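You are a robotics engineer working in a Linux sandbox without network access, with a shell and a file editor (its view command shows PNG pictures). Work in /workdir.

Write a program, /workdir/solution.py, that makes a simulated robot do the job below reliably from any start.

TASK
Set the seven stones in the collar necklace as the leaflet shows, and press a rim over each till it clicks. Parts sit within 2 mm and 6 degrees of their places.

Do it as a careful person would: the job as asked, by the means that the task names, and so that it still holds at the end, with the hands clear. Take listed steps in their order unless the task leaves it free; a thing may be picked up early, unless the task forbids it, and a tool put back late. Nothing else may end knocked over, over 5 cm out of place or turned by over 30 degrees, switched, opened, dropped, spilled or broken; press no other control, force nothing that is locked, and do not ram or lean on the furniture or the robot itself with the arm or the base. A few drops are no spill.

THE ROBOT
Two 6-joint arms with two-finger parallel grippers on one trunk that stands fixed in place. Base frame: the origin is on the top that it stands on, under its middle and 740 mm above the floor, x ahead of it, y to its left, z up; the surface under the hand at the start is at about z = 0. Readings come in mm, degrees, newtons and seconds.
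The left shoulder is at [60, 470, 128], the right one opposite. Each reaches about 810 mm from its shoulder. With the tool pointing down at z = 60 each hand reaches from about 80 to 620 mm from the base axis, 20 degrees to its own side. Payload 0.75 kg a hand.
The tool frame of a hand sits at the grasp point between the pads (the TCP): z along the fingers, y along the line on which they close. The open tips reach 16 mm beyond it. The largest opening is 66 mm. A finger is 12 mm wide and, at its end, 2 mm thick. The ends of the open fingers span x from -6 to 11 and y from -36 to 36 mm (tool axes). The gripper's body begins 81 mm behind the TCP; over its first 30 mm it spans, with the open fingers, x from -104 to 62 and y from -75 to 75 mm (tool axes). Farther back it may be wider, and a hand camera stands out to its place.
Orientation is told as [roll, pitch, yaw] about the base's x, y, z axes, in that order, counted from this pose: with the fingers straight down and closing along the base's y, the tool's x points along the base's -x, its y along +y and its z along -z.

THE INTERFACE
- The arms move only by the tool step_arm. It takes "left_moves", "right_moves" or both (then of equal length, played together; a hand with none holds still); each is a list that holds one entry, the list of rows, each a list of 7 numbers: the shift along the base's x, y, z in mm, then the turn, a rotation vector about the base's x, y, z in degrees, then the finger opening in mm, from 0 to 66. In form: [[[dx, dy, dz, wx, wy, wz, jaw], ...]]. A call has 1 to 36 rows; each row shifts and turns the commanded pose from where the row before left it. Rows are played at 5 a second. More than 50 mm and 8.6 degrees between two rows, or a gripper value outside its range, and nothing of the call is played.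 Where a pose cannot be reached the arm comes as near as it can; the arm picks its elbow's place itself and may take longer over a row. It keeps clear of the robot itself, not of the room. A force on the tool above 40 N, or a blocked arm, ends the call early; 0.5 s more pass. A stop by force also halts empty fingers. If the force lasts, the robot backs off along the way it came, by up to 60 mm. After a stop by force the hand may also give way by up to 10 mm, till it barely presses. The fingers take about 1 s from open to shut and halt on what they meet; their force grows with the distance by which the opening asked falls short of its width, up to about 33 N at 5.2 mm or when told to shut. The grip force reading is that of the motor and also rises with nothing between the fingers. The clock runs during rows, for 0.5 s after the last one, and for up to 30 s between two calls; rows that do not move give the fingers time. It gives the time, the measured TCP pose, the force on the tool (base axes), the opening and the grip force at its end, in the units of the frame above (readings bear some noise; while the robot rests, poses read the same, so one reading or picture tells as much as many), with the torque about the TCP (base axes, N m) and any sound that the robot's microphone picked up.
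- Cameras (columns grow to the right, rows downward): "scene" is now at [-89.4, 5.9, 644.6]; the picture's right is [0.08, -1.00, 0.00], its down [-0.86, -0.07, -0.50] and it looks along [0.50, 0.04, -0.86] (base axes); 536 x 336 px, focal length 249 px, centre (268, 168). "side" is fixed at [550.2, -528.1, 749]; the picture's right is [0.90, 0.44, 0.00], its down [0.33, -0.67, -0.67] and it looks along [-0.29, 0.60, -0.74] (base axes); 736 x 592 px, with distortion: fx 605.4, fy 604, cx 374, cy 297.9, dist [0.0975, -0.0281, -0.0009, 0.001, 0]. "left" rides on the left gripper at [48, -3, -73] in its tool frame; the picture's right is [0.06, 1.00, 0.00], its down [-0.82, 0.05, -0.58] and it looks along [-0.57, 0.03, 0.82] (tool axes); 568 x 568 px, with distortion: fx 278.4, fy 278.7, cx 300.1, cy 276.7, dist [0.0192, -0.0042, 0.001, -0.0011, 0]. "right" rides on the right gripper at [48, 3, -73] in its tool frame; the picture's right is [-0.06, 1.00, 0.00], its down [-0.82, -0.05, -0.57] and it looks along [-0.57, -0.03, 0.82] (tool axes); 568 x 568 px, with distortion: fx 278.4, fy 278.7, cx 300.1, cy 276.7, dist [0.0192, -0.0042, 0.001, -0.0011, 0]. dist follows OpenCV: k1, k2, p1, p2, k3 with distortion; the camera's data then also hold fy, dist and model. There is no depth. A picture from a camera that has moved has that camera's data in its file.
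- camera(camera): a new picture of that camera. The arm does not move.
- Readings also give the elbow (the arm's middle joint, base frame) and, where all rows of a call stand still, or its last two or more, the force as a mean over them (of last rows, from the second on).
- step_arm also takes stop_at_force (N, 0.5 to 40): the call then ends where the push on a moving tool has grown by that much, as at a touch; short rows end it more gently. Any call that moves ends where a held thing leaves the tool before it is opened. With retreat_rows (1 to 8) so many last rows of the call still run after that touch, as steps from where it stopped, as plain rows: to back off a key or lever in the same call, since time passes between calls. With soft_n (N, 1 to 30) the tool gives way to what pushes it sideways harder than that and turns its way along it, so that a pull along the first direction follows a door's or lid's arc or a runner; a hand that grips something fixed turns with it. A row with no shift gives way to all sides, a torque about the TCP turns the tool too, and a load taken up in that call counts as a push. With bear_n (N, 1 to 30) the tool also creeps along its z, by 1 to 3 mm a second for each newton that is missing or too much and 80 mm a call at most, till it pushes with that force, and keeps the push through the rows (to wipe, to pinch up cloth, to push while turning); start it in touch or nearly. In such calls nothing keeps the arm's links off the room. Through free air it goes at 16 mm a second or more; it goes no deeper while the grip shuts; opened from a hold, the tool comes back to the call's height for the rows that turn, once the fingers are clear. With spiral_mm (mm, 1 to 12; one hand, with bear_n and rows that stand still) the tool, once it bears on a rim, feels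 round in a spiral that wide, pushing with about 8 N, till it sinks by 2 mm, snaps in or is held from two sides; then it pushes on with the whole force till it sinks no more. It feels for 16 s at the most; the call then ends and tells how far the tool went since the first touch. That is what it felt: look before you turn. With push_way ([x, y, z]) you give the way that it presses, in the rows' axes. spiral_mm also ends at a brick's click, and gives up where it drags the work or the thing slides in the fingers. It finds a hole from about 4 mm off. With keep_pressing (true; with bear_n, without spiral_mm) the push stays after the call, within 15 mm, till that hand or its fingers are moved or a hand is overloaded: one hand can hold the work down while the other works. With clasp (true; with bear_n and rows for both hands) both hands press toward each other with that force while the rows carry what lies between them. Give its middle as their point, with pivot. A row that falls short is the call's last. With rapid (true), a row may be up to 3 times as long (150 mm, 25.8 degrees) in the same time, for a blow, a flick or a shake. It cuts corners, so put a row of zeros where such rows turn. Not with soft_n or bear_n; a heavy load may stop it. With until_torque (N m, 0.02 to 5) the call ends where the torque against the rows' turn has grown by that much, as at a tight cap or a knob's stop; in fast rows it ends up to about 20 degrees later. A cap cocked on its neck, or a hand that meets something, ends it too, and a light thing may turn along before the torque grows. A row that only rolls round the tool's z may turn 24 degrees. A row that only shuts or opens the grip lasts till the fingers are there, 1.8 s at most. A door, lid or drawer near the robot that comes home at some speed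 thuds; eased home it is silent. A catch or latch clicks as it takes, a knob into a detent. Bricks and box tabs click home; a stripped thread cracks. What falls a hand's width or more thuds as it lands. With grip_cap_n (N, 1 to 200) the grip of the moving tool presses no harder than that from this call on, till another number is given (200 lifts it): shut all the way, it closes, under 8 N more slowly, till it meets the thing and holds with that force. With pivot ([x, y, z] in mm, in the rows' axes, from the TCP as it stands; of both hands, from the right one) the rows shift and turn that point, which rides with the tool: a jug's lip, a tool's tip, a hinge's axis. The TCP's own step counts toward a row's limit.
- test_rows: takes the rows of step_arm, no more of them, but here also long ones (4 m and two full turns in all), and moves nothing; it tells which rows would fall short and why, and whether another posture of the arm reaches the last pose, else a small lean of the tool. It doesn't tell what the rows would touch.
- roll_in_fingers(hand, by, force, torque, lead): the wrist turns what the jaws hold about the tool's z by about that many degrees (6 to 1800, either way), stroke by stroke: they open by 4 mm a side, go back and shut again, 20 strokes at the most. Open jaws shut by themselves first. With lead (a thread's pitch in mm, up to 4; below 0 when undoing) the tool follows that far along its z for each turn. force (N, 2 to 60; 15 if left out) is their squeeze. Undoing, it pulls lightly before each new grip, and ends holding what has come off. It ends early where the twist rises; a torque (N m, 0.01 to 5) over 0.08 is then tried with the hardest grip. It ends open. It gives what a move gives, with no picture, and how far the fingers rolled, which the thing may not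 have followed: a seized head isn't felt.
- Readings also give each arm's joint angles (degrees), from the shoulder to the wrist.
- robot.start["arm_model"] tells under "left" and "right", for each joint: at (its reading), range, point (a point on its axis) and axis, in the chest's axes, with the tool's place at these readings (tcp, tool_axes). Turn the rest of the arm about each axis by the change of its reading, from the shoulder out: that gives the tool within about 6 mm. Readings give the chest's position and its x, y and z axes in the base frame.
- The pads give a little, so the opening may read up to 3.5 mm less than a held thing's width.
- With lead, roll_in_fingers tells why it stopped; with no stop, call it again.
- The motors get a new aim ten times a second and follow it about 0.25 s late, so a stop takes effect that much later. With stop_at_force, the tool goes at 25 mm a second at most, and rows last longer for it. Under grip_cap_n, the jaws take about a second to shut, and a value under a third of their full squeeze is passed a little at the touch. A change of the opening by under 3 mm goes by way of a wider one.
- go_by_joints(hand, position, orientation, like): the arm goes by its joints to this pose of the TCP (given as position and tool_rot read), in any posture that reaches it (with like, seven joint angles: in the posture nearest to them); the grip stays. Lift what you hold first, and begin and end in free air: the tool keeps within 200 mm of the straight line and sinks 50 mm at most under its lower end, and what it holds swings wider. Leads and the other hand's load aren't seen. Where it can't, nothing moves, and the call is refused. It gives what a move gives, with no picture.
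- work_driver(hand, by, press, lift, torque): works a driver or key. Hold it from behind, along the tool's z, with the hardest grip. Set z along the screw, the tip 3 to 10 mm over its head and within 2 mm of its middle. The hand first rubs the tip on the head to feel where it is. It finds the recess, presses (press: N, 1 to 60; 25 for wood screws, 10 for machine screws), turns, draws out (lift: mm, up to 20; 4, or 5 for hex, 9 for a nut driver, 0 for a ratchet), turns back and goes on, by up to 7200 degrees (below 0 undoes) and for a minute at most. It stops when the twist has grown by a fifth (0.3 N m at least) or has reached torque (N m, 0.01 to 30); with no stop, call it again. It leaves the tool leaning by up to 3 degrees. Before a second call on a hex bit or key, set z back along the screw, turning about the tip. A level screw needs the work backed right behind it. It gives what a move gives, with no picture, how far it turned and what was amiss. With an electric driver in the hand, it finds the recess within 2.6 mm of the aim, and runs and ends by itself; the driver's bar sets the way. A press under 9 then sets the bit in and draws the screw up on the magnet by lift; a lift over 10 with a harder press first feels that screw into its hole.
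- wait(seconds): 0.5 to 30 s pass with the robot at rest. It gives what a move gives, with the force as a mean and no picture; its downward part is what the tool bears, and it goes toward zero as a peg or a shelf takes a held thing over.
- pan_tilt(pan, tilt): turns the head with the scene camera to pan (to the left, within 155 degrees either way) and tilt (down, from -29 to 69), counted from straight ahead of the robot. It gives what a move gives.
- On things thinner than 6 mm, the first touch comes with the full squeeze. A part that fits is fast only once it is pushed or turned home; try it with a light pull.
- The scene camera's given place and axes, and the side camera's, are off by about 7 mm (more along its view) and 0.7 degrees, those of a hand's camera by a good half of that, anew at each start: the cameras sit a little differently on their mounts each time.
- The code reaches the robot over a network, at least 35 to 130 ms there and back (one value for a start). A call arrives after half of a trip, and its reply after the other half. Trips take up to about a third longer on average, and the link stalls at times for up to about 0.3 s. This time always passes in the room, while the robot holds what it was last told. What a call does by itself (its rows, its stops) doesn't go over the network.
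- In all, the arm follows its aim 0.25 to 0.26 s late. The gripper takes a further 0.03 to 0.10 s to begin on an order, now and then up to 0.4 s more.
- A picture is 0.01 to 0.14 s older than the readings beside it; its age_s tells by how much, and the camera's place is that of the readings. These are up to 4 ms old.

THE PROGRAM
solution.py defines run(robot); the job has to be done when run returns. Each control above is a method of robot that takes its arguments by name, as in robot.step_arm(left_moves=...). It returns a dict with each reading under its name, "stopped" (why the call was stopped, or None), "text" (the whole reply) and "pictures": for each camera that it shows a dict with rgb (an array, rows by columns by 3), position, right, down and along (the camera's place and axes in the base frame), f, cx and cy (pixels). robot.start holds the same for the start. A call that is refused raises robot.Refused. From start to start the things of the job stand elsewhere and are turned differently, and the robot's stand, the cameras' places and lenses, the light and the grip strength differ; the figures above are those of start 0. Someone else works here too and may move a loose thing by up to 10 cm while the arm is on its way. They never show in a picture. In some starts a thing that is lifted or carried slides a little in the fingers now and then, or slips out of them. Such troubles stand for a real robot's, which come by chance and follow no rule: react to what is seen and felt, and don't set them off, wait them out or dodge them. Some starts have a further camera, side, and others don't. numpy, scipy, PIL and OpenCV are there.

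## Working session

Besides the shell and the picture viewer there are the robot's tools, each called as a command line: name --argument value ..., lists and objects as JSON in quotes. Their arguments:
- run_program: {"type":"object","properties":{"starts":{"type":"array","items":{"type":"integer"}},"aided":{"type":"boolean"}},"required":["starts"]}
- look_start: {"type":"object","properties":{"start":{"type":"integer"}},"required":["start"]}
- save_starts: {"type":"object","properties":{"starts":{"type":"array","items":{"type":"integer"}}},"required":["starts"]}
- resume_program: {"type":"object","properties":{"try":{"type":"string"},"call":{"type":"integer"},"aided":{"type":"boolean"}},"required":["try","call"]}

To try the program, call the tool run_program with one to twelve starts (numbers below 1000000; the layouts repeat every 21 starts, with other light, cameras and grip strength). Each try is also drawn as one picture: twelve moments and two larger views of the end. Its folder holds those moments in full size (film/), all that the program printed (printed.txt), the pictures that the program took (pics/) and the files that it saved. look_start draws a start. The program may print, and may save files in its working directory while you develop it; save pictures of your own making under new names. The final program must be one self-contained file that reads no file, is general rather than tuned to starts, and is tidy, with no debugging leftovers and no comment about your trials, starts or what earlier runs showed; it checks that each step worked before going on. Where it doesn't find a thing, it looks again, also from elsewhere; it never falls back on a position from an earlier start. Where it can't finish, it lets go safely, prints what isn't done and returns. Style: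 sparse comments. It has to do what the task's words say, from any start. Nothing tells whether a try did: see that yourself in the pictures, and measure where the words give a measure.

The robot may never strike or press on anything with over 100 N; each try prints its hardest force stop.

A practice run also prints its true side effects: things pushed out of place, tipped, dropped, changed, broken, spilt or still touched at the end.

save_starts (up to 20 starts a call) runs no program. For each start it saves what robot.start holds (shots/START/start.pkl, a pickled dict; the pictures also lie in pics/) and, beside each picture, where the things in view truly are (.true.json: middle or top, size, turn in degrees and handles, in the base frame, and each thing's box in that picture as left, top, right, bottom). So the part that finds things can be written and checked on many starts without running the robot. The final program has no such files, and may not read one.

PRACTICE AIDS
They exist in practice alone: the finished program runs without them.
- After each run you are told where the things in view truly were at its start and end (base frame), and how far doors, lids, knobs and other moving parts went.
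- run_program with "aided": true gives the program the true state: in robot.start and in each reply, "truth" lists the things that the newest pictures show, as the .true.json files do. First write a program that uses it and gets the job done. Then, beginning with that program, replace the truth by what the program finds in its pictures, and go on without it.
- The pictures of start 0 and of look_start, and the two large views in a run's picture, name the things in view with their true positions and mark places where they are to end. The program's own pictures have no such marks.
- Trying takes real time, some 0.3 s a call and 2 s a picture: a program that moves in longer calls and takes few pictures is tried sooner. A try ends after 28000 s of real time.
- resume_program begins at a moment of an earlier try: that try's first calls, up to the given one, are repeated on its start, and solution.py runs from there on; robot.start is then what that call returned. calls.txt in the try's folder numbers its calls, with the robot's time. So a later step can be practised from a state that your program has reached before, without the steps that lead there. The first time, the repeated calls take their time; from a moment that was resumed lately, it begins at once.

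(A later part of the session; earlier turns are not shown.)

```bash
cd /workdir && cat src/c_bench.py
```

```text
class Part:
    """A stone or a rim, given by the middle of its foot and its axes."""

    def __init__(self, kind, foot, axes=np.eye(3)):
        self.kind, self.foot, self.axes = kind, np.array(foot, float), axes
        self.radius = RADIUS[kind]
        self.tilt = np.arccos(min(1, axes[2, 2]))

    def placed(self, X):
        return X @ self.axes.T + self.foot

    def solid(self):
        side = profile(self.kind)
        return self.placed((compass(16)[:, None] * side[:, :1] + UP * side[:, 1:]).reshape(-1, 3))

    def edges(self, eye):
        eye, h = (eye - self.foot) @ self.axes, HEIGHT[self.kind]
        if is_rim(self.kind):
            side = profile(self.kind)
            outline = round_edges(side, eye, 'gold', 48)
            edges = join([subset(outline, outline[0][:, 2] < h / 2), round_edges(side[1:], eye, 'gold', 48),
                          round_edges(np.array([[self.radius - RIM_LIP, h]]), eye, 'gold', 48, True)])
        else:
            edges = round_edges(profile(self.kind), eye, self.kind, 64)
        return self.placed(edges[0]), edges[1] @ self.axes.T, edges[2] @ self.axes.T, edges[3]

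    def colour_fit(self, view):
        """How well the picture's colours on its top suit its kind."""
        r, h = self.radius, HEIGHT[self.kind]
        rings = [(r - 2.5, h)] if is_rim(self.kind) else [(r * .25, h - 1.5), (r * .55, h - 3)]
        uv = view.project(self.placed(np.concatenate([compass(24) * radius + UP * z for radius, z in rings])))
        uv = uv[view.sees(uv)]
        return likeness(self.kind, sample(view.rgb, uv)).mean() if len(uv) > 10 else 0

    def fitted(self, view, spread):
        """The part shifted level to where the picture shows it, and the share of its outline that was seen."""
        match = Match(view, self.edges(view.p), np.eye(2) * spread ** 2, np.eye(3)[:, :2])
        return Part(self.kind, self.foot + (*match.shift, 0), self.axes), match.share * (match.hits >= 14)


class Bench:
    """What is known of the board: where the block has slid to, what the cups hold, and the loose parts."""

    def __init__(self):
        self.block = np.zeros(3)
        self.block_spread = np.zeros((3, 3))
        self.filled = [0] * len(CUPS)
        self.loose = []
        self.touch_block()

    def touch_block(self):
        self.block_spread = self.block_spread + np.diag([1, 1, .5 * DEG]) ** 2

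    def block_pose(self):
        return np.r_[self.block[:2], 0], turn(UP * self.block[2])

    def seat(self, i, kind):
        p, R = self.block_pose()
        return R @ np.r_[CUPS[i], RIM_SEAT if is_rim(kind) else CUP_FLOOR] + p

    def height(self, places, ignored=None):
        """Height of what lies under these places."""
        p, R = self.block_pose()
        xy = places[..., :2]
        on_block = (xy - p[:2]) @ R[:2, :2]
        z = np.clip(4 * (xy[..., 0] - LEAFLET_FOOT), 0, 250)
        for box in (BOARD, *RAILS):
            z = np.where(inside(box, xy), box[4], z)
        z = np.where(inside(BLOCK, on_block), BLOCK[4], z)
        z = np.where((abs(norm(on_block - COLLAR_MIDDLE) - 86) < 7) & (on_block[..., 0] < 0), PLATE, z)
        for cup, stone, filled in zip(CUPS, STONES, self.filled):
            out = norm(on_block - cup) - RADIUS[stone]
            z = np.where(out < 2.7, RIM_SEAT + 8 if filled == 2 else PLATE, z)
            z = np.where(out < 1.2, np.maximum(z, CUP_WALL), z)
            z = np.where(out < .4, CUP_FLOOR + (np.clip(4 - out, 0, 11) if filled else 0), z)
        for part in self.loose:
            if part is not ignored:
                z = np.where(norm(xy - part.foot[:2]) < part.radius, part.foot[2] + HEIGHT[part.kind], z)
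        return z

    def resting(self, kind, place, ignored=None):
        """The part as it would lie at this place: flat, or leaning on an edge."""
        radii = np.linspace(.9 if is_rim(kind) else .05, .95, 10) * RADIUS[kind]
        under = (compass(40)[:, None] * radii[:, None]).reshape(-1, 3)
        slopes = (np.linspace(0, .7, 29)[:, None, None] * compass(16)).reshape(-1, 3)
        lifts = (self.height(under + place, ignored) - slopes @ under.T).max(1)
        best = np.argmin(lifts + .5 * norm(slopes))
        slope = norm(slopes[best])
        lean = np.cross(slopes[best], UP) * np.arctan(slope) / (slope + 1e-9)
        return Part(kind, [*place[:2], lifts[best]], turn(lean))

    def room(self, tips, R, opening, ignored=None):
        """How far (up to 5 mm) the gripper could shift sideways from this pose without touching anything."""
        margins = np.arange(6)
        probes = (gripper_points(opening) @ R.T + tips)[:, None, None] + margins[:, None, None] * compass(8)
        touched = (self.height(probes, ignored) > probes[..., 2] - .3).any((0, 2))
        return margins[touched].min(initial=6) - 1

    def collar_edges(self, eye):
        sets = [box_edges(BLOCK, eye, 3.5)]
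        for cup, stone, rim, filled in zip(CUPS, STONES, RIMS, self.filled):
            r, foot = RADIUS[stone], np.r_[cup, 0]
            side = [[r + 2.72, PLATE], [r + 1.14, CUP_WALL]]
            if filled == 2:
                side = np.r_[side, profile(rim) + (0, RIM_SEAT)]
            flange = round_edges(np.array(side), eye - foot, 'gold', 40)
            radial = np.r_[cup - COLLAR_MIDDLE, 0] / 86
            rounds = [subset(flange, abs(flange[2] @ radial) > 10.2 / (r + 3))]
            if filled == 0:
                wall = np.array([[r + .27, CUP_FLOOR], [r + .4, CUP_WALL - .3]])
                X, tangent, inward, looks = round_edges(wall, eye - foot, 'floor', 40, True)
                rounds.append((X, tangent, -inward, looks))
            sets += [(X + foot, *rest) for X, *rest in rounds]
        return join(sets)

    def landmarks(self, eye):
        """The edges of board and block, and how they move with the camera (6 modes) and the block (3)."""
        on_mat = join([box_edges(MAT, eye, sign=-1)] + [box_edges(rail, eye) for rail in RAILS])
        X = on_mat[0]
        hidden = np.zeros(len(X), bool)
        for z in (19, 25, BLOCK[4]):
            hidden |= inside(BLOCK, X + (eye - X) * ((z - X[:, 2]) / (eye[2] - X[:, 2]))[:, None], 1)
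        p, R = self.block_pose()
        X, tangent, outward, looks = self.collar_edges((eye - p) @ R)
        edges = join([(X @ R.T + p, tangent @ R.T, outward @ R.T, looks), subset(on_mat, ~hidden)])
        modes = np.zeros((len(edges[0]), 3, 9))
        modes[:, :, :3] = np.eye(3)
        modes[:, :, 3:6] = turning_modes(edges[0], eye, np.eye(3))
        modes[:len(X), :2, 6:8] = np.eye(2)
        modes[:len(X), :, 8:] = turning_modes(edges[0][:len(X)], p, [UP])
        return edges, modes

    def measure(self, view, kind, place, spread, ignored=None):
        """Fits a part of this kind that lies near the place. Gives it with the quality of the fit."""
        for doubt in (spread, 1.):
            part, share = self.resting(kind, place, ignored).fitted(view, doubt)
            place = part.foot
        return part, share * min(1, 2 * part.colour_fit(view))

    def spots_like(self, view, kinds):
        """Places whose colours look like one of these kinds of part."""
        cell = 2.
        xs, ys = np.arange(-300, LEAFLET_FOOT - 5, cell), view.p[1] + np.arange(-360, 360, cell)
        grid = np.stack([*np.meshgrid(xs, ys, indexing='ij'), np.zeros((len(xs), len(ys)))], -1)
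        radii = norm(np.stack(np.mgrid[-15:16, -15:16], -1)) * cell
        likes = {kind: (likeness(kind, view.rgb) * view.free).astype(np.float32) for kind in kinds}
        for level in (0, MAT[4], RAILS[0][4], BLOCK[4]):
            points = grid + UP * (level + 6)
            uv = view.project(points)
            usable = view.sees(uv) & (norm(points - view.p) < 1.9 * (view.p[2] - level))
            near_level = cv2.dilate(np.uint8(ground(grid) == level), np.ones((5, 5))) > 0
            for kind in kinds:
                r = RADIUS[kind]
                body = (radii < r - .5) & (radii > (r - 4.5 if is_rim(kind) else -1))
                around = (abs(radii - r - 6) < 2.5) | (radii < (r - 7 if is_rim(kind) else 0))
                kernel = np.float32(body / body.sum() - around / around.sum())
                score = cv2.filter2D(sample(likes[kind], uv) * usable, -1, kernel)
                peaks = (score > .25) & (score == cv2.dilate(score, np.ones((9, 9)))) & near_level
                for i, j in np.argwhere(peaks):
                    yield kind, grid[i, j]

    def survey(self, view, kinds):
        """Notes the loose parts of these kinds that the picture shows."""
        known, self.loose, fits = self.loose, [], []
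        for kind, place in self.spots_like(view, set(kinds) | set(RIMS if any(map(is_rim, kinds)) else ())):
            if all(norm(self.seat(i, kind)[:2] - place[:2]) > 16 for i in range(len(CUPS))):
                fits.append(self.measure(view, kind, place, 3.))
        found = [part for part, quality in sorted(fits, key=lambda fit: -fit[1]) if quality > .45]
        for part in found + known:
            if all(norm(part.foot[:2] - other.foot[:2]) > 14 for other in self.loose):
                self.loose.append(part)
```

```bash
cd /workdir && cat src/d_hand.py
```

```text
class Trouble(Exception):
    """A step did not work."""


class Chain:
    """An arm's kinematics as its motors tell them, in the base frame."""
    JOINTS = [0, 1, 3, 4, 5, 6]

    def __init__(self, start, name):
        model = start['arm_model'][name]
        chest, axes = np.array(start['chest position']), np.array(start['chest axes'])
        self.rest = np.array(model['at'])[self.JOINTS] * DEG
        self.limits = np.array(model['range'])[self.JOINTS].T * DEG
        self.points = np.array(model['point'])[self.JOINTS] @ axes + chest
        self.axes = np.array(model['axis'])[self.JOINTS] @ axes
        self.axes /= norm(self.axes)[:, None]
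        self.tcp = np.array(model['tcp']) @ axes + chest
        self.tool = Rotation.from_matrix((np.array(model['tool_axes']) @ axes).T).as_matrix()

    def pose(self, q):
        """Position, orientation and Jacobian of the tool."""
        R, t, axes, points = np.eye(3), np.zeros(3), np.zeros((6, 3)), np.zeros((6, 3))
        for i, (axis, point, angle) in enumerate(zip(self.axes, self.points, q - self.rest)):
            axes[i], points[i] = R @ axis, R @ point + t
            step = turn(axis * angle)
            t, R = R @ (point - step @ point) + t, R @ step
        p = R @ self.tcp + t
        return p, R @ self.tool, np.r_[np.cross(axes, p - points).T, axes.T]


def solve(pose, p, R, q):
    """Joint angles near q at which the function pose gives p and R, or None."""
    for _ in range(40):
        now_p, now_R, J = pose(q)
        step = np.linalg.lstsq(J, np.r_[p - now_p, turn_of(R @ now_R.T)], rcond=None)[0]
        q = q + step * min(1, .25 / (abs(step).max() + 1e-12))
        if abs(step).max() < 2e-5:
            return q
    return None


def upright(yaw):
    return turn(UP * yaw) @ DOWN


class Friction:
    """Learns by how much each motor's aim has to lead its joint: friction, sag and the offset of the command."""
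    BANDS = np.array([.08, 1.03, .42, .1, .14, .08]) * DEG
    SCATTER = np.array([.07, .11, .17, .08, .13, .13]) * DEG
    COMMAND = slice(15, 21)

    def __init__(self, chain, q):
        self.chain = chain
        self.values = np.r_[self.BANDS, np.zeros(15)]
        doubt = np.r_[.12 * self.BANDS + .02 * DEG, np.array([.2, .7, .3, .2, .4, .2, .6, .2, .2]) * DEG,
                      3, 3, 6, DEG, DEG, DEG / 2]
        self.spread = np.diag(doubt ** 2)
        self.update(self.terms(q, np.zeros(6)), np.zeros(6), self.BANDS / 2 + .1 * DEG)

    def terms(self, q, way):
        _, R, J = self.chain.pose(q)
        sag, inverse = np.zeros((6, 3)), np.linalg.inv(J)
        sag[1, :2], sag[2, 2] = J[2, 1:3] / 300, J[2, 2] / 300
        return np.c_[np.diag(way), np.eye(6), sag, inverse[:, :3], inverse[:, 3:] @ R]

    def lead(self, q, way=0):
        return self.terms(q, np.zeros(6) + way) @ self.values

    def update(self, terms, misses, scatter):
        link = self.spread @ terms.T
        gain = link @ np.linalg.inv(terms @ link + np.diag(scatter ** 2))
        self.values += gain @ misses
        self.spread -= gain @ link.T

    def learn(self, goal, way, q, travelled):
        self.spread[6:12, 6:12] += np.eye(6) * (.02 * DEG + .002 * travelled) ** 2
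        moved = abs(way) > .9
        self.update(self.terms(goal, way)[moved], (goal - q)[moved], self.SCATTER[moved])

    def command_reset(self):
        self.values[self.COMMAND] = 0
        self.spread[self.COMMAND] = self.spread[:, self.COMMAND] = 0
        self.spread[6:12, 6:12] += np.diag(self.BANDS / 2 + .2 * DEG) ** 2
        self.spread[self.COMMAND, self.COMMAND] = np.diag([1, 1, 1, .1 * DEG, .1 * DEG, .1 * DEG]) ** 2


class Hand:
    """One arm. It learns from its camera where its fingertips truly are."""
    TIPS = np.array([4.2, 0, 14.3])
    # Unknowns: joint offsets, sag, local joint errors, tip shift and turn, board shift and turn.
    LOCAL = slice(12, 18)
    DOUBT = np.r_[np.full(6, 1.5 * DEG), np.full(6, .8 * DEG), np.full(6, .1 * DEG),
                  [4, 4, 4], np.full(3, .5 * DEG), [10, 10, 3], .2 * DEG, .2 * DEG, 1.5 * DEG]

    def __init__(self, robot, name, origin, yaw):
        self.robot, self.name, self.side = robot, name, 1 if name == 'left' else -1
        self.origin, self.axes = origin, turn(UP * yaw)
        self.chain = Chain(robot.start, name)
        p, R = self.tool_reading(robot.start)
        view = View(robot.start['pictures'][name])
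        self.lens, self.lens_axes = R.T @ (view.p - p), R.T @ view.R
        self.lens_from_tips = self.lens - self.TIPS
        self.gain = np.ones(3, np.float32)
        self.q = solve(self.chain.pose, p, R, self.chain.rest)
        self.aim = self.q.copy()
        self.friction = Friction(self.chain, self.q)
        self.lesson = None
        self.opening = self.jaw = robot.start[name + '_opening']
        self.errors = np.zeros(len(self.DOUBT))
        self.spread = np.diag(self.DOUBT ** 2)
        self.reading, self.reading_bias = p, np.zeros(3)
        self.snapped = False
        self.held = None

    def tool_reading(self, reply):
        R = Rotation.from_euler('xyz', reply[self.name + '_tool_rot'], degrees=True).as_matrix() @ DOWN
        return np.array(reply[self.name + '_position'], float), R

    def pose(self, q, errors=None):
        """Where the fingertips truly are at these motor angles, with the Jacobian."""
        e = self.errors if errors is None else errors
        lever = self.chain.pose(q)[2][2] / 500
        p, R, J = self.chain.pose(q + e[:6] + e[6:12] * lever + e[self.LOCAL])
        reach = R @ (self.TIPS + e[18:21])
        to_work = turn(e[27:]) @ self.axes.T
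        J = np.r_[to_work @ (J[:3] + np.cross(J[3:].T, reach).T), to_work @ J[3:]]
        return to_work @ (p + reach - self.origin) + e[24:27], to_work @ R @ turn(e[21:24]), J

    @property
    def tips(self):
        return self.pose(self.q)[0]

    @property
    def tool(self):
        return self.pose(self.q)[1]

    @property
    def yaw(self):
        forward, middle = -self.tool[:, 0], -40 * DEG * self.side
        return (np.arctan2(forward[1], forward[0]) - middle + np.pi) % (2 * np.pi) - np.pi + middle

    def distance(self, place):
        """How far out from the shoulder a place lies."""
        return norm((self.axes @ place + self.origin - self.chain.points[0])[:2])

    def load(self):
        """The held part, where it is now."""
        p, R, _ = self.pose(self.q)
        return Part(self.held.kind, R @ self.held.foot + p, R @ self.held.axes)

    def hold(self, part):
        p, R, _ = self.pose(self.q)
        self.held = Part(part.kind, R.T @ (part.foot - p), R.T @ part.axes)

    def moved_to(self, q):
        kept = np.exp(-norm(q - self.q) / (12 * DEG))
        self.errors[self.LOCAL] *= kept
        self.spread[self.LOCAL] *= kept
        self.spread[:, self.LOCAL] *= kept
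        self.spread[self.LOCAL, self.LOCAL] += np.diag(self.DOUBT[self.LOCAL] ** 2 * (1.1 - kept ** 2))
        self.q = q

    def learn(self):
        if self.lesson:
            goal, way, travelled = self.lesson
            self.friction.learn(goal, way, self.q, travelled)
        self.lesson = None

    def play(self, aims, jaws=None):
        """Sends the motors through these joint aims, one a row."""
        self.learn()
        rows = []
        p, R, _ = self.chain.pose(self.aim)
        for i, aim in enumerate(aims):
            next_p, next_R, _ = self.chain.pose(aim)
            shift, twist = next_p - p, turn_of(next_R @ R.T) / DEG
            pieces = int(max(norm(shift) / 48, norm(twist) / 8.4)) + 1
            self.jaw = self.jaw if jaws is None else float(np.clip(jaws[i], 0, 66))
            rows += [[*(shift / pieces).tolist(), *(twist / pieces).tolist(), self.jaw]] * pieces
            p, R = next_p, next_R
        self.aim = aims[-1]
        for first in range(0, len(rows), 36):
            reply = self.robot.step_arm(**{self.name + '_moves': [rows[first:first + 36]]})
            for sound in re.findall(r'\b(snap|pop)\b', reply['text']):
                self.snapped = sound == 'snap'
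            self.opening = reply[self.name + '_opening']
            self.reading, R = self.tool_reading(reply)
            self.moved_to(solve(self.chain.pose, self.reading - self.reading_bias, R, self.q))
            if reply['stopped'] or 'commanded pose is now' in reply['text']:
                self.aim = self.q.copy()
                self.friction.command_reset()
                raise Trouble(f'the {self.name} arm was stopped: {reply["stopped"]}')
            if self.held and self.opening < 2 * self.held.radius - 5:
                raise Trouble(f'the {self.held.kind} slipped out')

    def follow(self, path, jaw=None, learn=True):
        """Leads each joint along the path by its friction, then lets it rest in the middle of its dead band."""
        self.learn()
        steps = np.diff([self.q, *path], axis=0)
        way, aims = np.zeros(6), []
        for q, step in zip(path, steps):
            way = np.clip(way + step / (.02 * DEG), -1, 1)
            aims.append(q + self.friction.lead(q, way))
        aims += [aims[-1]] * 3 + [path[-1] + self.friction.lead(path[-1])]
        self.play(aims, None if jaw is None else [jaw] * len(aims))
        self.lesson = (path[-1], way, norm(steps.sum(0))) if learn else None

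    def go(self, *legs, jaw=None, learn=True):
        """Moves upright along straight legs, each given as its end place and yaw."""
        path, q = [], self.q
        p0, yaw0 = self.tips, self.yaw
        lean = turn_of(self.tool @ upright(yaw0).T)
        for p1, yaw1 in legs:
            length = norm(p1 - p0)
            count = int(max(length / 24, abs(yaw1 - yaw0) / (5.2 * DEG), np.sqrt(length) / 1.5)) + 1
            for s in (1 - np.cos(np.arange(1, count + 1) / count * np.pi)) / 2:
                q = solve(self.pose, p0 + s * (p1 - p0), turn(lean * (1 - s)) @ upright(yaw0 + s * (yaw1 - yaw0)), q)
                if q is None:
                    raise Trouble(f'the {self.name} hand cannot reach {np.round(p1)}')
                path.append(q)
            p0, yaw0, lean = p1, yaw1, np.zeros(3)
        self.follow(path, jaw, learn)

    def travel(self, place, yaw, jaw=None):
        """Goes up, across and down to a place."""
        tips, legs = self.tips, []
        if tips[2] < CARRY - 3:
            legs.append((np.r_[tips[:2], CARRY], self.yaw))
        legs.append((np.r_[place[:2], max(place[2], CARRY)], yaw))
        if place[2] < CARRY:
            legs.append((place, yaw))
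        self.go(*legs, jaw=jaw)

    def nudge(self, place, learn=True):
        """A short, exact move by shoulder and wrist alone, which leans the hand a little."""
        p, _, J = self.pose(self.q)
        step = np.zeros(6)
        step[[1, 3, 4]] = np.linalg.solve(J[:3, [1, 3, 4]], place - p)
        step[abs(step) < .03 * DEG] = 0
        count = int(norm(place - p) / 2) + 1
        self.follow([self.q + step * (i + 1) / count for i in range(count)], learn=learn)

    def settle(self, place, across, height):
        """Brings the fingertips within these tolerances of a place."""
        for attempt in range(8):
            miss = place - self.tips
            if norm(miss[:2]) < across * (1 + attempt / 8) and abs(miss[2]) < height * (1 + attempt / 8):
                return
            if norm(miss[:2]) > 3 or norm(self.tool[:2, 2]) > 1.2 * DEG:
                self.go((place, self.yaw))
            else:
                self.nudge(place)
        raise Trouble(f'the {self.name} hand does not settle')

    def press(self, force):
        """Pushes straight down with about this force, then eases off."""
        levers = -self.pose(self.q)[2][2]
        lead = self.friction.lead(self.q, np.sign(levers) * (abs(levers) > 100))
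        aim = self.q + lead + levers * force / STIFFNESS
        self.play([(self.aim + aim) / 2] + [aim] * 3)
        self.play([self.q + self.friction.lead(self.q)] * 2)

    def grip(self, *jaws):
        self.play([self.aim] * len(jaws), jaws)

    def release(self):
        width, self.held = self.opening, None
        self.grip(width - .5, width + 2.5, width + 5.5, width + 8, width + 8)

    def camera_pose(self, errors=None):
        p, R, _ = self.pose(self.q, errors)
        return p + R @ self.lens_from_tips, R @ self.lens_axes

    def picture(self):
        """A new picture, placed where the camera is believed to be, with the fingers ruled out."""
        view = View(self.robot.camera(camera=self.name)['pictures'][self.name])
        view.rgb *= self.gain
        R = view.R @ self.lens_axes.T
        p = view.p - R @ self.lens
        self.reading_bias += np.clip(.5 * (self.reading - p - self.reading_bias), -.5, .5)
        self.moved_to(solve(self.chain.pose, p, R, self.q))
        p, R, _ = self.pose(self.q)
        return view.placed(*self.camera_pose()).without(s @ R.T + p for s in finger_solids(self.opening))

    def locate(self, view, bench):
        """Corrects the believed poses of hand and block by a picture. Tells whether it matched."""
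        p, R = self.camera_pose()
        slopes = []
        for change in np.diag(self.DOUBT * 1e-3):
            next_p, next_R = self.camera_pose(self.errors + change)
            slopes.append(np.r_[p - next_p, turn_of(R @ next_R.T)] / change.max())
        link = self.spread @ np.array(slopes)
        spread = np.array(slopes).T @ link
        gain = link @ np.linalg.inv(spread)
        if self.held:
            view = view.without([self.load().solid()])
        errors, block = self.errors.copy(), bench.block
        for width in (2., .1):
            view = view.placed(*self.camera_pose(errors))
            edges, modes = bench.landmarks(view.p)
            doubt = block_diag(spread * width + np.diag(np.repeat([.3, .1 * DEG], 3)) ** 2, bench.block_spread)
            match = Match(view, edges, doubt, modes)
            if match.hits < 25 or match.share < .22:
                bench.block = block
                return False
            errors += gain @ match.shift[:6]
            bench.block = bench.block + match.shift[6:]
            if norm(match.shift[:3]) < 3 and norm(match.shift[3:6]) < DEG:
                break
        after = np.linalg.inv(np.linalg.inv(block_diag(spread, bench.block_spread)) + match.knowledge / 2)
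        self.errors, bench.block_spread = errors, after[6:, 6:]
        self.spread = self.spread - gain @ (spread - after[:6, :6]) @ gain.T
        return True

    def balance_colours(self, view):
        x, y = np.meshgrid(np.linspace(-90, 170, 40), np.linspace(-285, 285, 80))
        p = np.stack([x, y, np.full(x.shape, MAT[4])], -1)
        uv = view.project(p[(ground(p) == MAT[4]) & ~inside(BLOCK, p, 25)])
        red, blue = chroma(sample(view.rgb, uv[view.sees(uv)]))
        if len(red) > 50:
            self.gain *= np.exp([-.26 - np.median(red), 0, -.24 - np.median(blue)]).astype(np.float32)

    def find_fingers(self):
        """Measures where the camera sits on the gripper, from the fingertips at two openings."""
        found, lens, spread = [], self.lens_from_tips, 4.5
        for jaw in (48, 22):
            self.grip(*[jaw] * 5)
            view = self.picture().placed(lens, self.lens_axes)
            view.free[:] = 1
            for _ in range(2):
                match = Match(view, finger_edges(self.opening), np.eye(3) * spread ** 2)
                view.p, spread = view.p - match.shift, 1.
            if match.share < .6:
                return False
            lens = view.p
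            found.append(lens)
        if norm(found[0] - found[1]) > 1.2:
            return False
        lens = .7 * found[0] + .3 * found[1]
        self.errors[18:21] -= lens - self.lens_from_tips
        self.lens_from_tips = lens
        return True
```

```bash
cd /workdir && cat src/e_job.py src/z_dev.py
```

```text
class Job:
    def __init__(self, robot):
        self.robot, self.bench = robot, Bench()
        origin, yaw = self.find_board()
        self.hands = [Hand(robot, name, origin, yaw) for name in ('left', 'right')]
        self.busy = set(self.hands)

    def find_board(self):
        picture = self.robot.start['pictures']['scene']
        for pan, tilt in ((0, 55), (20, 50), (-20, 50), (0, 40), (0, 65)):
            score, origin, yaw = locate_board(View(picture))
            if score > .6:
                return origin, yaw
            self.robot.pan_tilt(pan=pan, tilt=tilt)
            picture = self.robot.camera(camera='scene')['pictures']['scene']
        raise Trouble('the work board is not in sight')

    def park(self, hand):
        hand.travel(np.array([-70, 285 * hand.side, 175.]), 0, jaw=66)
        self.busy.discard(hand)

    def use(self, hand):
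        for other in self.busy - {hand}:
            self.park(other)
        self.busy.add(hand)

    def look(self, hand, must_match=True):
        view = hand.picture()
        if not hand.locate(view, self.bench) and must_match:
            raise Trouble(f'the {hand.name} camera does not recognise the board')
        return view.placed(*hand.camera_pose())

    def calibrate(self, hand):
        self.use(hand)
        for x, y, yaw in ((-50, 40, 0), (-70, 70, -15), (-30, 10, 10), (-80, 20, 0)):
            try:
                hand.travel(np.array([x, y * hand.side, 170.]), yaw * DEG * hand.side, jaw=66)
                hand.balance_colours(self.look(hand))
                hand.travel(np.array([x + 5, (y - 30) * hand.side, 95.]), yaw * DEG * hand.side)
                self.look(hand)
                if hand.find_fingers():
                    return
            except Trouble as trouble:
                print(trouble)
        raise Trouble(f'the {hand.name} hand cannot be calibrated')

    def prepare(self):
        for hand in reversed(self.hands):
            self.calibrate(hand)
            self.park(hand)
            self.bench.survey(self.look(hand, False), RADIUS)

    def search(self, kind):
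        """A loose part of this kind; looks round from place after place until one is known."""
        views = [(hand, view) for view in LOOKOUTS for hand in self.hands[::-1 if is_rim(kind) else 1]]
        for hand, (x, y, yaw) in views:
            if any(part.kind == kind for part in self.bench.loose):
                break
            self.use(hand)
            hand.travel(np.array([x, y * hand.side, 175.]), yaw * DEG * hand.side, jaw=66)
            self.bench.survey(self.look(hand, False), [kind])
        parts = [part for part in self.bench.loose if part.kind == kind]
        if not parts:
            raise Trouble(f'no {kind} is to be found')
        return min(parts, key=lambda part: norm(part.foot[:2]))

    def grasp_for(self, hand, part):
        """The fingertips' place and the yaw that leave the most room round a part."""
        opening, best = 2 * part.radius + 9, (-np.inf,)
        ahead = -part.foot[:2] / max(norm(part.foot[:2]), 120)
        for yaw in np.arange(-165, 91, 15) * DEG * hand.side:
            R = upright(yaw)
            tips = part.foot + 3 * part.axes[:, 2] - UP * (0 if is_rim(part.kind) else .8)
            under = self.bench.height(gripper_points(opening - 6)[:12] @ R.T + tips, part).max()
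            lift = np.clip(under + .7 - tips[2], 0, 1.5)
            merit = (self.bench.room(tips + UP * lift, R, opening, part) - lift - 15 * abs(R[:, 1] @ part.axes[:, 2])
                     - 1.5 * R[:2, 0] @ ahead - .7 * np.sin(yaw * hand.side))
            best = max(best, (merit, yaw, tips + UP * lift), key=lambda choice: choice[0])
        return best[2], best[1]

    def pick(self, hand, part):
        self.use(hand)
        bench, kind, width = self.bench, part.kind, 2 * part.radius
        tips, yaw = self.grasp_for(hand, part)
        hand.travel(tips + UP * 24, yaw, jaw=width + 9)
        view = self.look(hand, False)
        bench.loose.remove(part)
        kinds = dict.fromkeys(RIMS) if is_rim(kind) else [kind]
        seen, quality = max((bench.measure(view, k, part.foot, 2.5) for k in kinds), key=lambda fit: fit[1])
        if quality < .4:
            bench.survey(view, [kind])
            raise Trouble(f'the {kind} is no longer where it was')
        bench.loose.append(seen)
        if seen.kind != kind:
            raise Trouble(f'this is a {seen.kind}, not a {kind}')
        tips, best_yaw = self.grasp_for(hand, seen)
        if seen.tilt > LEVEL or bench.room(tips, upright(yaw), width + 9, seen) < 2:
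            yaw = best_yaw
        if norm((tips - hand.tips)[:2]) > 3 or abs(yaw - hand.yaw) > 10 * DEG:
            hand.go((tips + UP * 18, yaw))
            seen = bench.loose[-1] = bench.measure(self.look(hand, False), kind, seen.foot, 1.5, seen)[0]
            tips = np.r_[(seen.foot + 3 * seen.axes[:, 2])[:2], tips[2]]
        hand.go((tips + UP, yaw))
        hand.settle(tips, 1., .6)
        hand.grip(width + 6, width + 2, width - 2, width - 6, 0, 0, 0)
        if abs(hand.opening - width + 1.4) > 1.6:
            raise Trouble(f'the fingers did not close on a {kind}')
        bench.loose.remove(seen)
        hand.hold(seen)
        hand.held.foot[1] = 0

    def check_load(self, hand, view):
        """Refines where the part sits between the fingers. Tells whether it still sits as it was gripped."""
        load = hand.load()
        seen, share = load.fitted(view, 1.2)
        shift = hand.tool.T @ (seen.foot - load.foot)
        if share > .3:
            hand.held.foot[0] += shift[0] / 2
        return share > .3 and norm(shift) < 1.5

    def lower(self, hand, foot, across):
        hand.settle(foot - hand.tool @ hand.held.foot, across, 1.)

    def put_down(self, hand):
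        """Lays the held part on a free, level place that both hands reach."""
        load, bench = hand.load(), self.bench
        p, R = bench.block_pose()
        spots = [R @ (np.r_[COLLAR_MIDDLE, 0] + r * way) + p for r in (0, 16, 32) for way in compass(12)]
        spots += [np.array([BOARD[0] - 38, y, 0.]) for y in range(-120, 121, 20)]
        spots = [np.r_[spot[:2], bench.height(spot)] for spot in spots
                 if all(norm((part.foot - spot)[:2]) > 55 for part in bench.loose)]
        spot = min(spots, key=lambda s: max(other.distance(s) for other in self.hands) + 70 * (s[2] == 0))
        rise = load.radius * np.sin(load.tilt)
        yaw = -90 * DEG * hand.side if spot[2] else 0
        hand.travel(spot + UP * (rise + hand.held.foot[2] + 10), yaw)
        self.look(hand, False)
        hand.nudge(hand.tips + UP * (spot[2] + rise - .3 - hand.load().foot[2]), learn=False)
        bench.loose.append(Part(load.kind, np.r_[hand.load().foot[:2], spot[2]]))
        hand.release()
        bench.touch_block()

    def insert(self, hand, i):
        """Puts the held stone into its cup, or presses the held rim over its stone."""
        bench, kind = self.bench, hand.held.kind
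        yaw = -90 * DEG * hand.side - CUP_ANGLES[i] + bench.block[2]
        hand.travel(bench.seat(i, kind) + UP * (18 if is_rim(kind) else 12) - upright(yaw) @ hand.held.foot, yaw)
        if not self.check_load(hand, self.look(hand)):
            return self.put_down(hand)
        hover = UP * (7 if is_rim(kind) else 4.5)
        hand.go((bench.seat(i, kind) + hover - upright(yaw) @ hand.held.foot, yaw))
        self.look(hand)
        self.lower(hand, bench.seat(i, kind) + hover, .6)
        hand.snapped = False
        hand.nudge(bench.seat(i, kind) - UP * .5 * is_rim(kind) - hand.tool @ hand.held.foot, learn=False)
        bench.touch_block()
        if is_rim(kind):
            for force in (2, 5, 9):
                if not hand.snapped:
                    hand.press(force)
            if not hand.snapped:
                raise Trouble(f'the {kind} did not click')
        hand.release()
        bench.filled[i] += 1
        hand.go((hand.tips + UP * 20, yaw))
        seen, quality = self.seated(self.look(hand), i, kind)
        if quality < .35 or norm(seen.foot - bench.seat(i, kind)) > 1.5 or is_rim(kind) and not hand.snapped:
            bench.filled[i] -= 1
            bench.loose.append(seen)
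            raise Trouble(f'the {kind} does not sit in its place')

    def seated(self, view, i, kind):
        return Part(kind, self.bench.seat(i, kind)).fitted(view, 1.)

    def step(self, i, kind):
        """Takes a part one move nearer to its place."""
        part, seat = self.search(kind), self.bench.seat(i, kind)
        hand = min(self.hands, key=lambda h: max(h.distance(part.foot), h.distance(seat)))
        direct = max(hand.distance(part.foot), hand.distance(seat)) < REACH
        if not direct:
            hand = min(self.hands, key=lambda h: h.distance(part.foot))
        try:
            self.pick(hand, part)
            if direct and hand.load().tilt < LEVEL:
                self.insert(hand, i)
            else:
                self.put_down(hand)
        except Trouble as trouble:
            print(trouble)
            self.recover(hand, kind)

    def recover(self, hand, kind):
        """Empties the hand and looks for what it had."""
        if hand.held and hand.opening > 2 * hand.held.radius - 5:
            return self.put_down(hand)
        lost, hand.held = hand.held, None
        if hand.jaw == 0:
            hand.release()
        if lost:
            hand.travel(np.r_[hand.tips[:2], 130], hand.yaw, jaw=66)
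            self.bench.survey(self.look(hand, False), [kind])

    def work(self):
        self.prepare()
        for kinds, cups in LEAFLET_STEPS:
            for i in cups:
                for _ in range(10):
                    if self.bench.filled[i] <= is_rim(kinds[i]):
                        self.step(i, kinds[i])
                if self.bench.filled[i] <= is_rim(kinds[i]):
                    raise Trouble(f'the {kinds[i]} will not go into place {i + 1}')

    def finish(self):
        for hand in list(self.busy):
            self.park(hand)


def run(robot):
    job = Job(robot)
    try:
        job.work()
    except Trouble as trouble:
        print('Not done:', trouble)
    job.finish()


import pickle as _pk, time as _time, traceback as _tb
np.set_printoptions(precision=2,suppress=True,linewidth=200)
class Rec:
    def __init__(s,robot):
        s.r=robot; s.start=robot.start; s.Refused=robot.Refused; s.n=0; s.log=[]; s.truth=robot.start.get('truth'); s.last=robot.start; s.views=[]; s.lessons=[]; s.pics=0
    def __getattr__(s,k):
        f=getattr(s.r,k)
        def g(**a):
            s.n+=1; r=f(**a); s.pics+=k=='camera'
            if r.get('truth'): s.truth=r['truth']
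            if 't' in r: s.last=r
            rr=dict(r); rr['pictures']={c:{x:y for x,y in p.items() if x!='rgb'} for c,p in (r.get('pictures') or {}).items()}
            s.log.append((s.n,k,a,rr))
            if k=='step_arm':
                for line in r.get('text','').splitlines():
                    if not line.startswith(('left_','right_','left joints','right joints','chest','head ','t:','stops so')): print('   TEXT',s.n,line[:250])
            return r
        return g
    def dump(s,**extra): _pk.dump(dict(log=s.log,views=s.views,lessons=s.lessons,**extra),open('log.pkl','wb'))
def _wrap(cls,name):
    def deco(g):
        f=getattr(cls,name); setattr(cls,name,lambda self,*a,**k:g(f,self,*a,**k))
    return deco
_M=[None]; _tag=['']; _R=[None]
@_wrap(Match,'__init__')
def _(f,s,*a,**k):
    f(s,*a,**k)
    if len(s.shift)==9: _M[0]=s
@_wrap(Hand,'locate')
def _(f,h,view,bench):
    before=h.tips; ok=f(h,view,bench); r=h.robot; m=_M[0]
    print(f'  {r.n} look {h.name[0]}','' if ok else 'LOST','tips',h.tips,'yaw %.0f'%(h.yaw/DEG),'lean',h.tool[:2,2]/DEG,'corr',h.tips-before,m.hits,'%.2f'%m.share,'blk',bench.block*[1,1,1/DEG],'op',h.opening)
    r.views.append((r.n,h.name,_tag[0],*h.camera_pose(),h.gain.copy(),h.tips,h.tool,h.opening,h.load().__dict__ if h.held else None,bench.block.copy(),list(bench.filled),[p.__dict__ for p in bench.loose]))
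    return ok
@_wrap(Hand,'follow')
def _(f,h,path,jaw=None,learn=True):
    goal=h.pose(path[-1])[0]; d=norm(goal-h.tips); q0=h.q.copy(); f(h,path,jaw,learn); r=h.robot
    print(f'    {r.n} move {h.name[0]} d={d:.1f} miss',h.tips-goal,'F',r.last[h.name+'_ft_force'],'' if learn else 'contact')
    r.lessons.append((r.n,h.name,q0,path[-1],h.q.copy(),learn))
@_wrap(Hand,'press')
def _(f,h,force):
    z=h.tips; f(h,force); print(f'    {h.robot.n} PRESS',force,h.tips-z,h.robot.log[-2][3][h.name+'_ft_force'])
@_wrap(Hand,'find_fingers')
def _(f,h):
    ok=f(h); print('  fingers',ok,h.lens_from_tips-h.lens+h.TIPS,'gain',h.gain); return ok
@_wrap(Hand,'release')
def _(f,h):
    print('  release at',h.load().foot if h.held else None,'tips',h.tips); f(h)
@_wrap(Hand,'hold')
def _(f,h,part):
    f(h,part); print('  hold',part.kind,part.foot,'tilt %.0f'%(part.tilt/DEG),'offset',h.held.foot,'op',h.opening)
@_wrap(Bench,'survey')
def _(f,b,view,kinds,*a,**k):
    f(b,view,kinds,*a,**k); print('  survey',[(p.kind[:6],*p.foot.round().astype(int).tolist(),int(p.tilt/DEG)) for p in b.loose])
@_wrap(Part,'fitted')
def _(f,p,view,spread):
    import sys
    r=f(p,view,spread); who=sys._getframe(2).f_code.co_name
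    if who!='measure': print('  fit',who,p.kind,'shift',r[0].foot-p.foot,'share %.2f'%r[1],_truth(p))
    return r
def _truth(p):
    r=_R[0]
    if not r.truth: return ''
    B=[t['centre'] for t in r.start['truth'] if 'block' in t['name']][0]
    c=[(np.r_[np.subtract(t['centre'][:2],B[:2]),t['foot_top_z'][0]],t['tilt']) for t in r.truth if t['name'].replace(' bezel','').startswith(p.kind)]
    if not c: return ''
    c=min(c,key=lambda c:norm(c[0]-p.foot)); return f'truth-model {c[0]-p.foot} tilt {c[1]}'
for _n in('pick','insert','put_down','recover','search','calibrate'):
    @_wrap(Job,_n)
    def _(f,j,*a,_n=_n):
        r=j.robot; _tag[0]=_n
        if _n!='search': print(f'{r.n} t={r.last["t"]:.0f} {_n.upper()}',*[getattr(x,'name',None) or (f'{x.kind} {x.foot}' if isinstance(x,Part) else x) for x in a],j.bench.seat(a[1],a[0].held.kind) if _n=='insert' else '')
        return f(j,*a)
_run=run
def run(robot):
    _R[0]=robot=Rec(robot); t=_time.time()
    try: _run(robot)
    except Exception: _tb.print_exc(); print(_tb.format_exc())
    finally: robot.dump(); print('END calls',robot.n,'pics',robot.pics,'sim %.0f'%robot.last['t'],'real %.0f'%(_time.time()-t),'cpu %.0f'%_time.process_time())
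```

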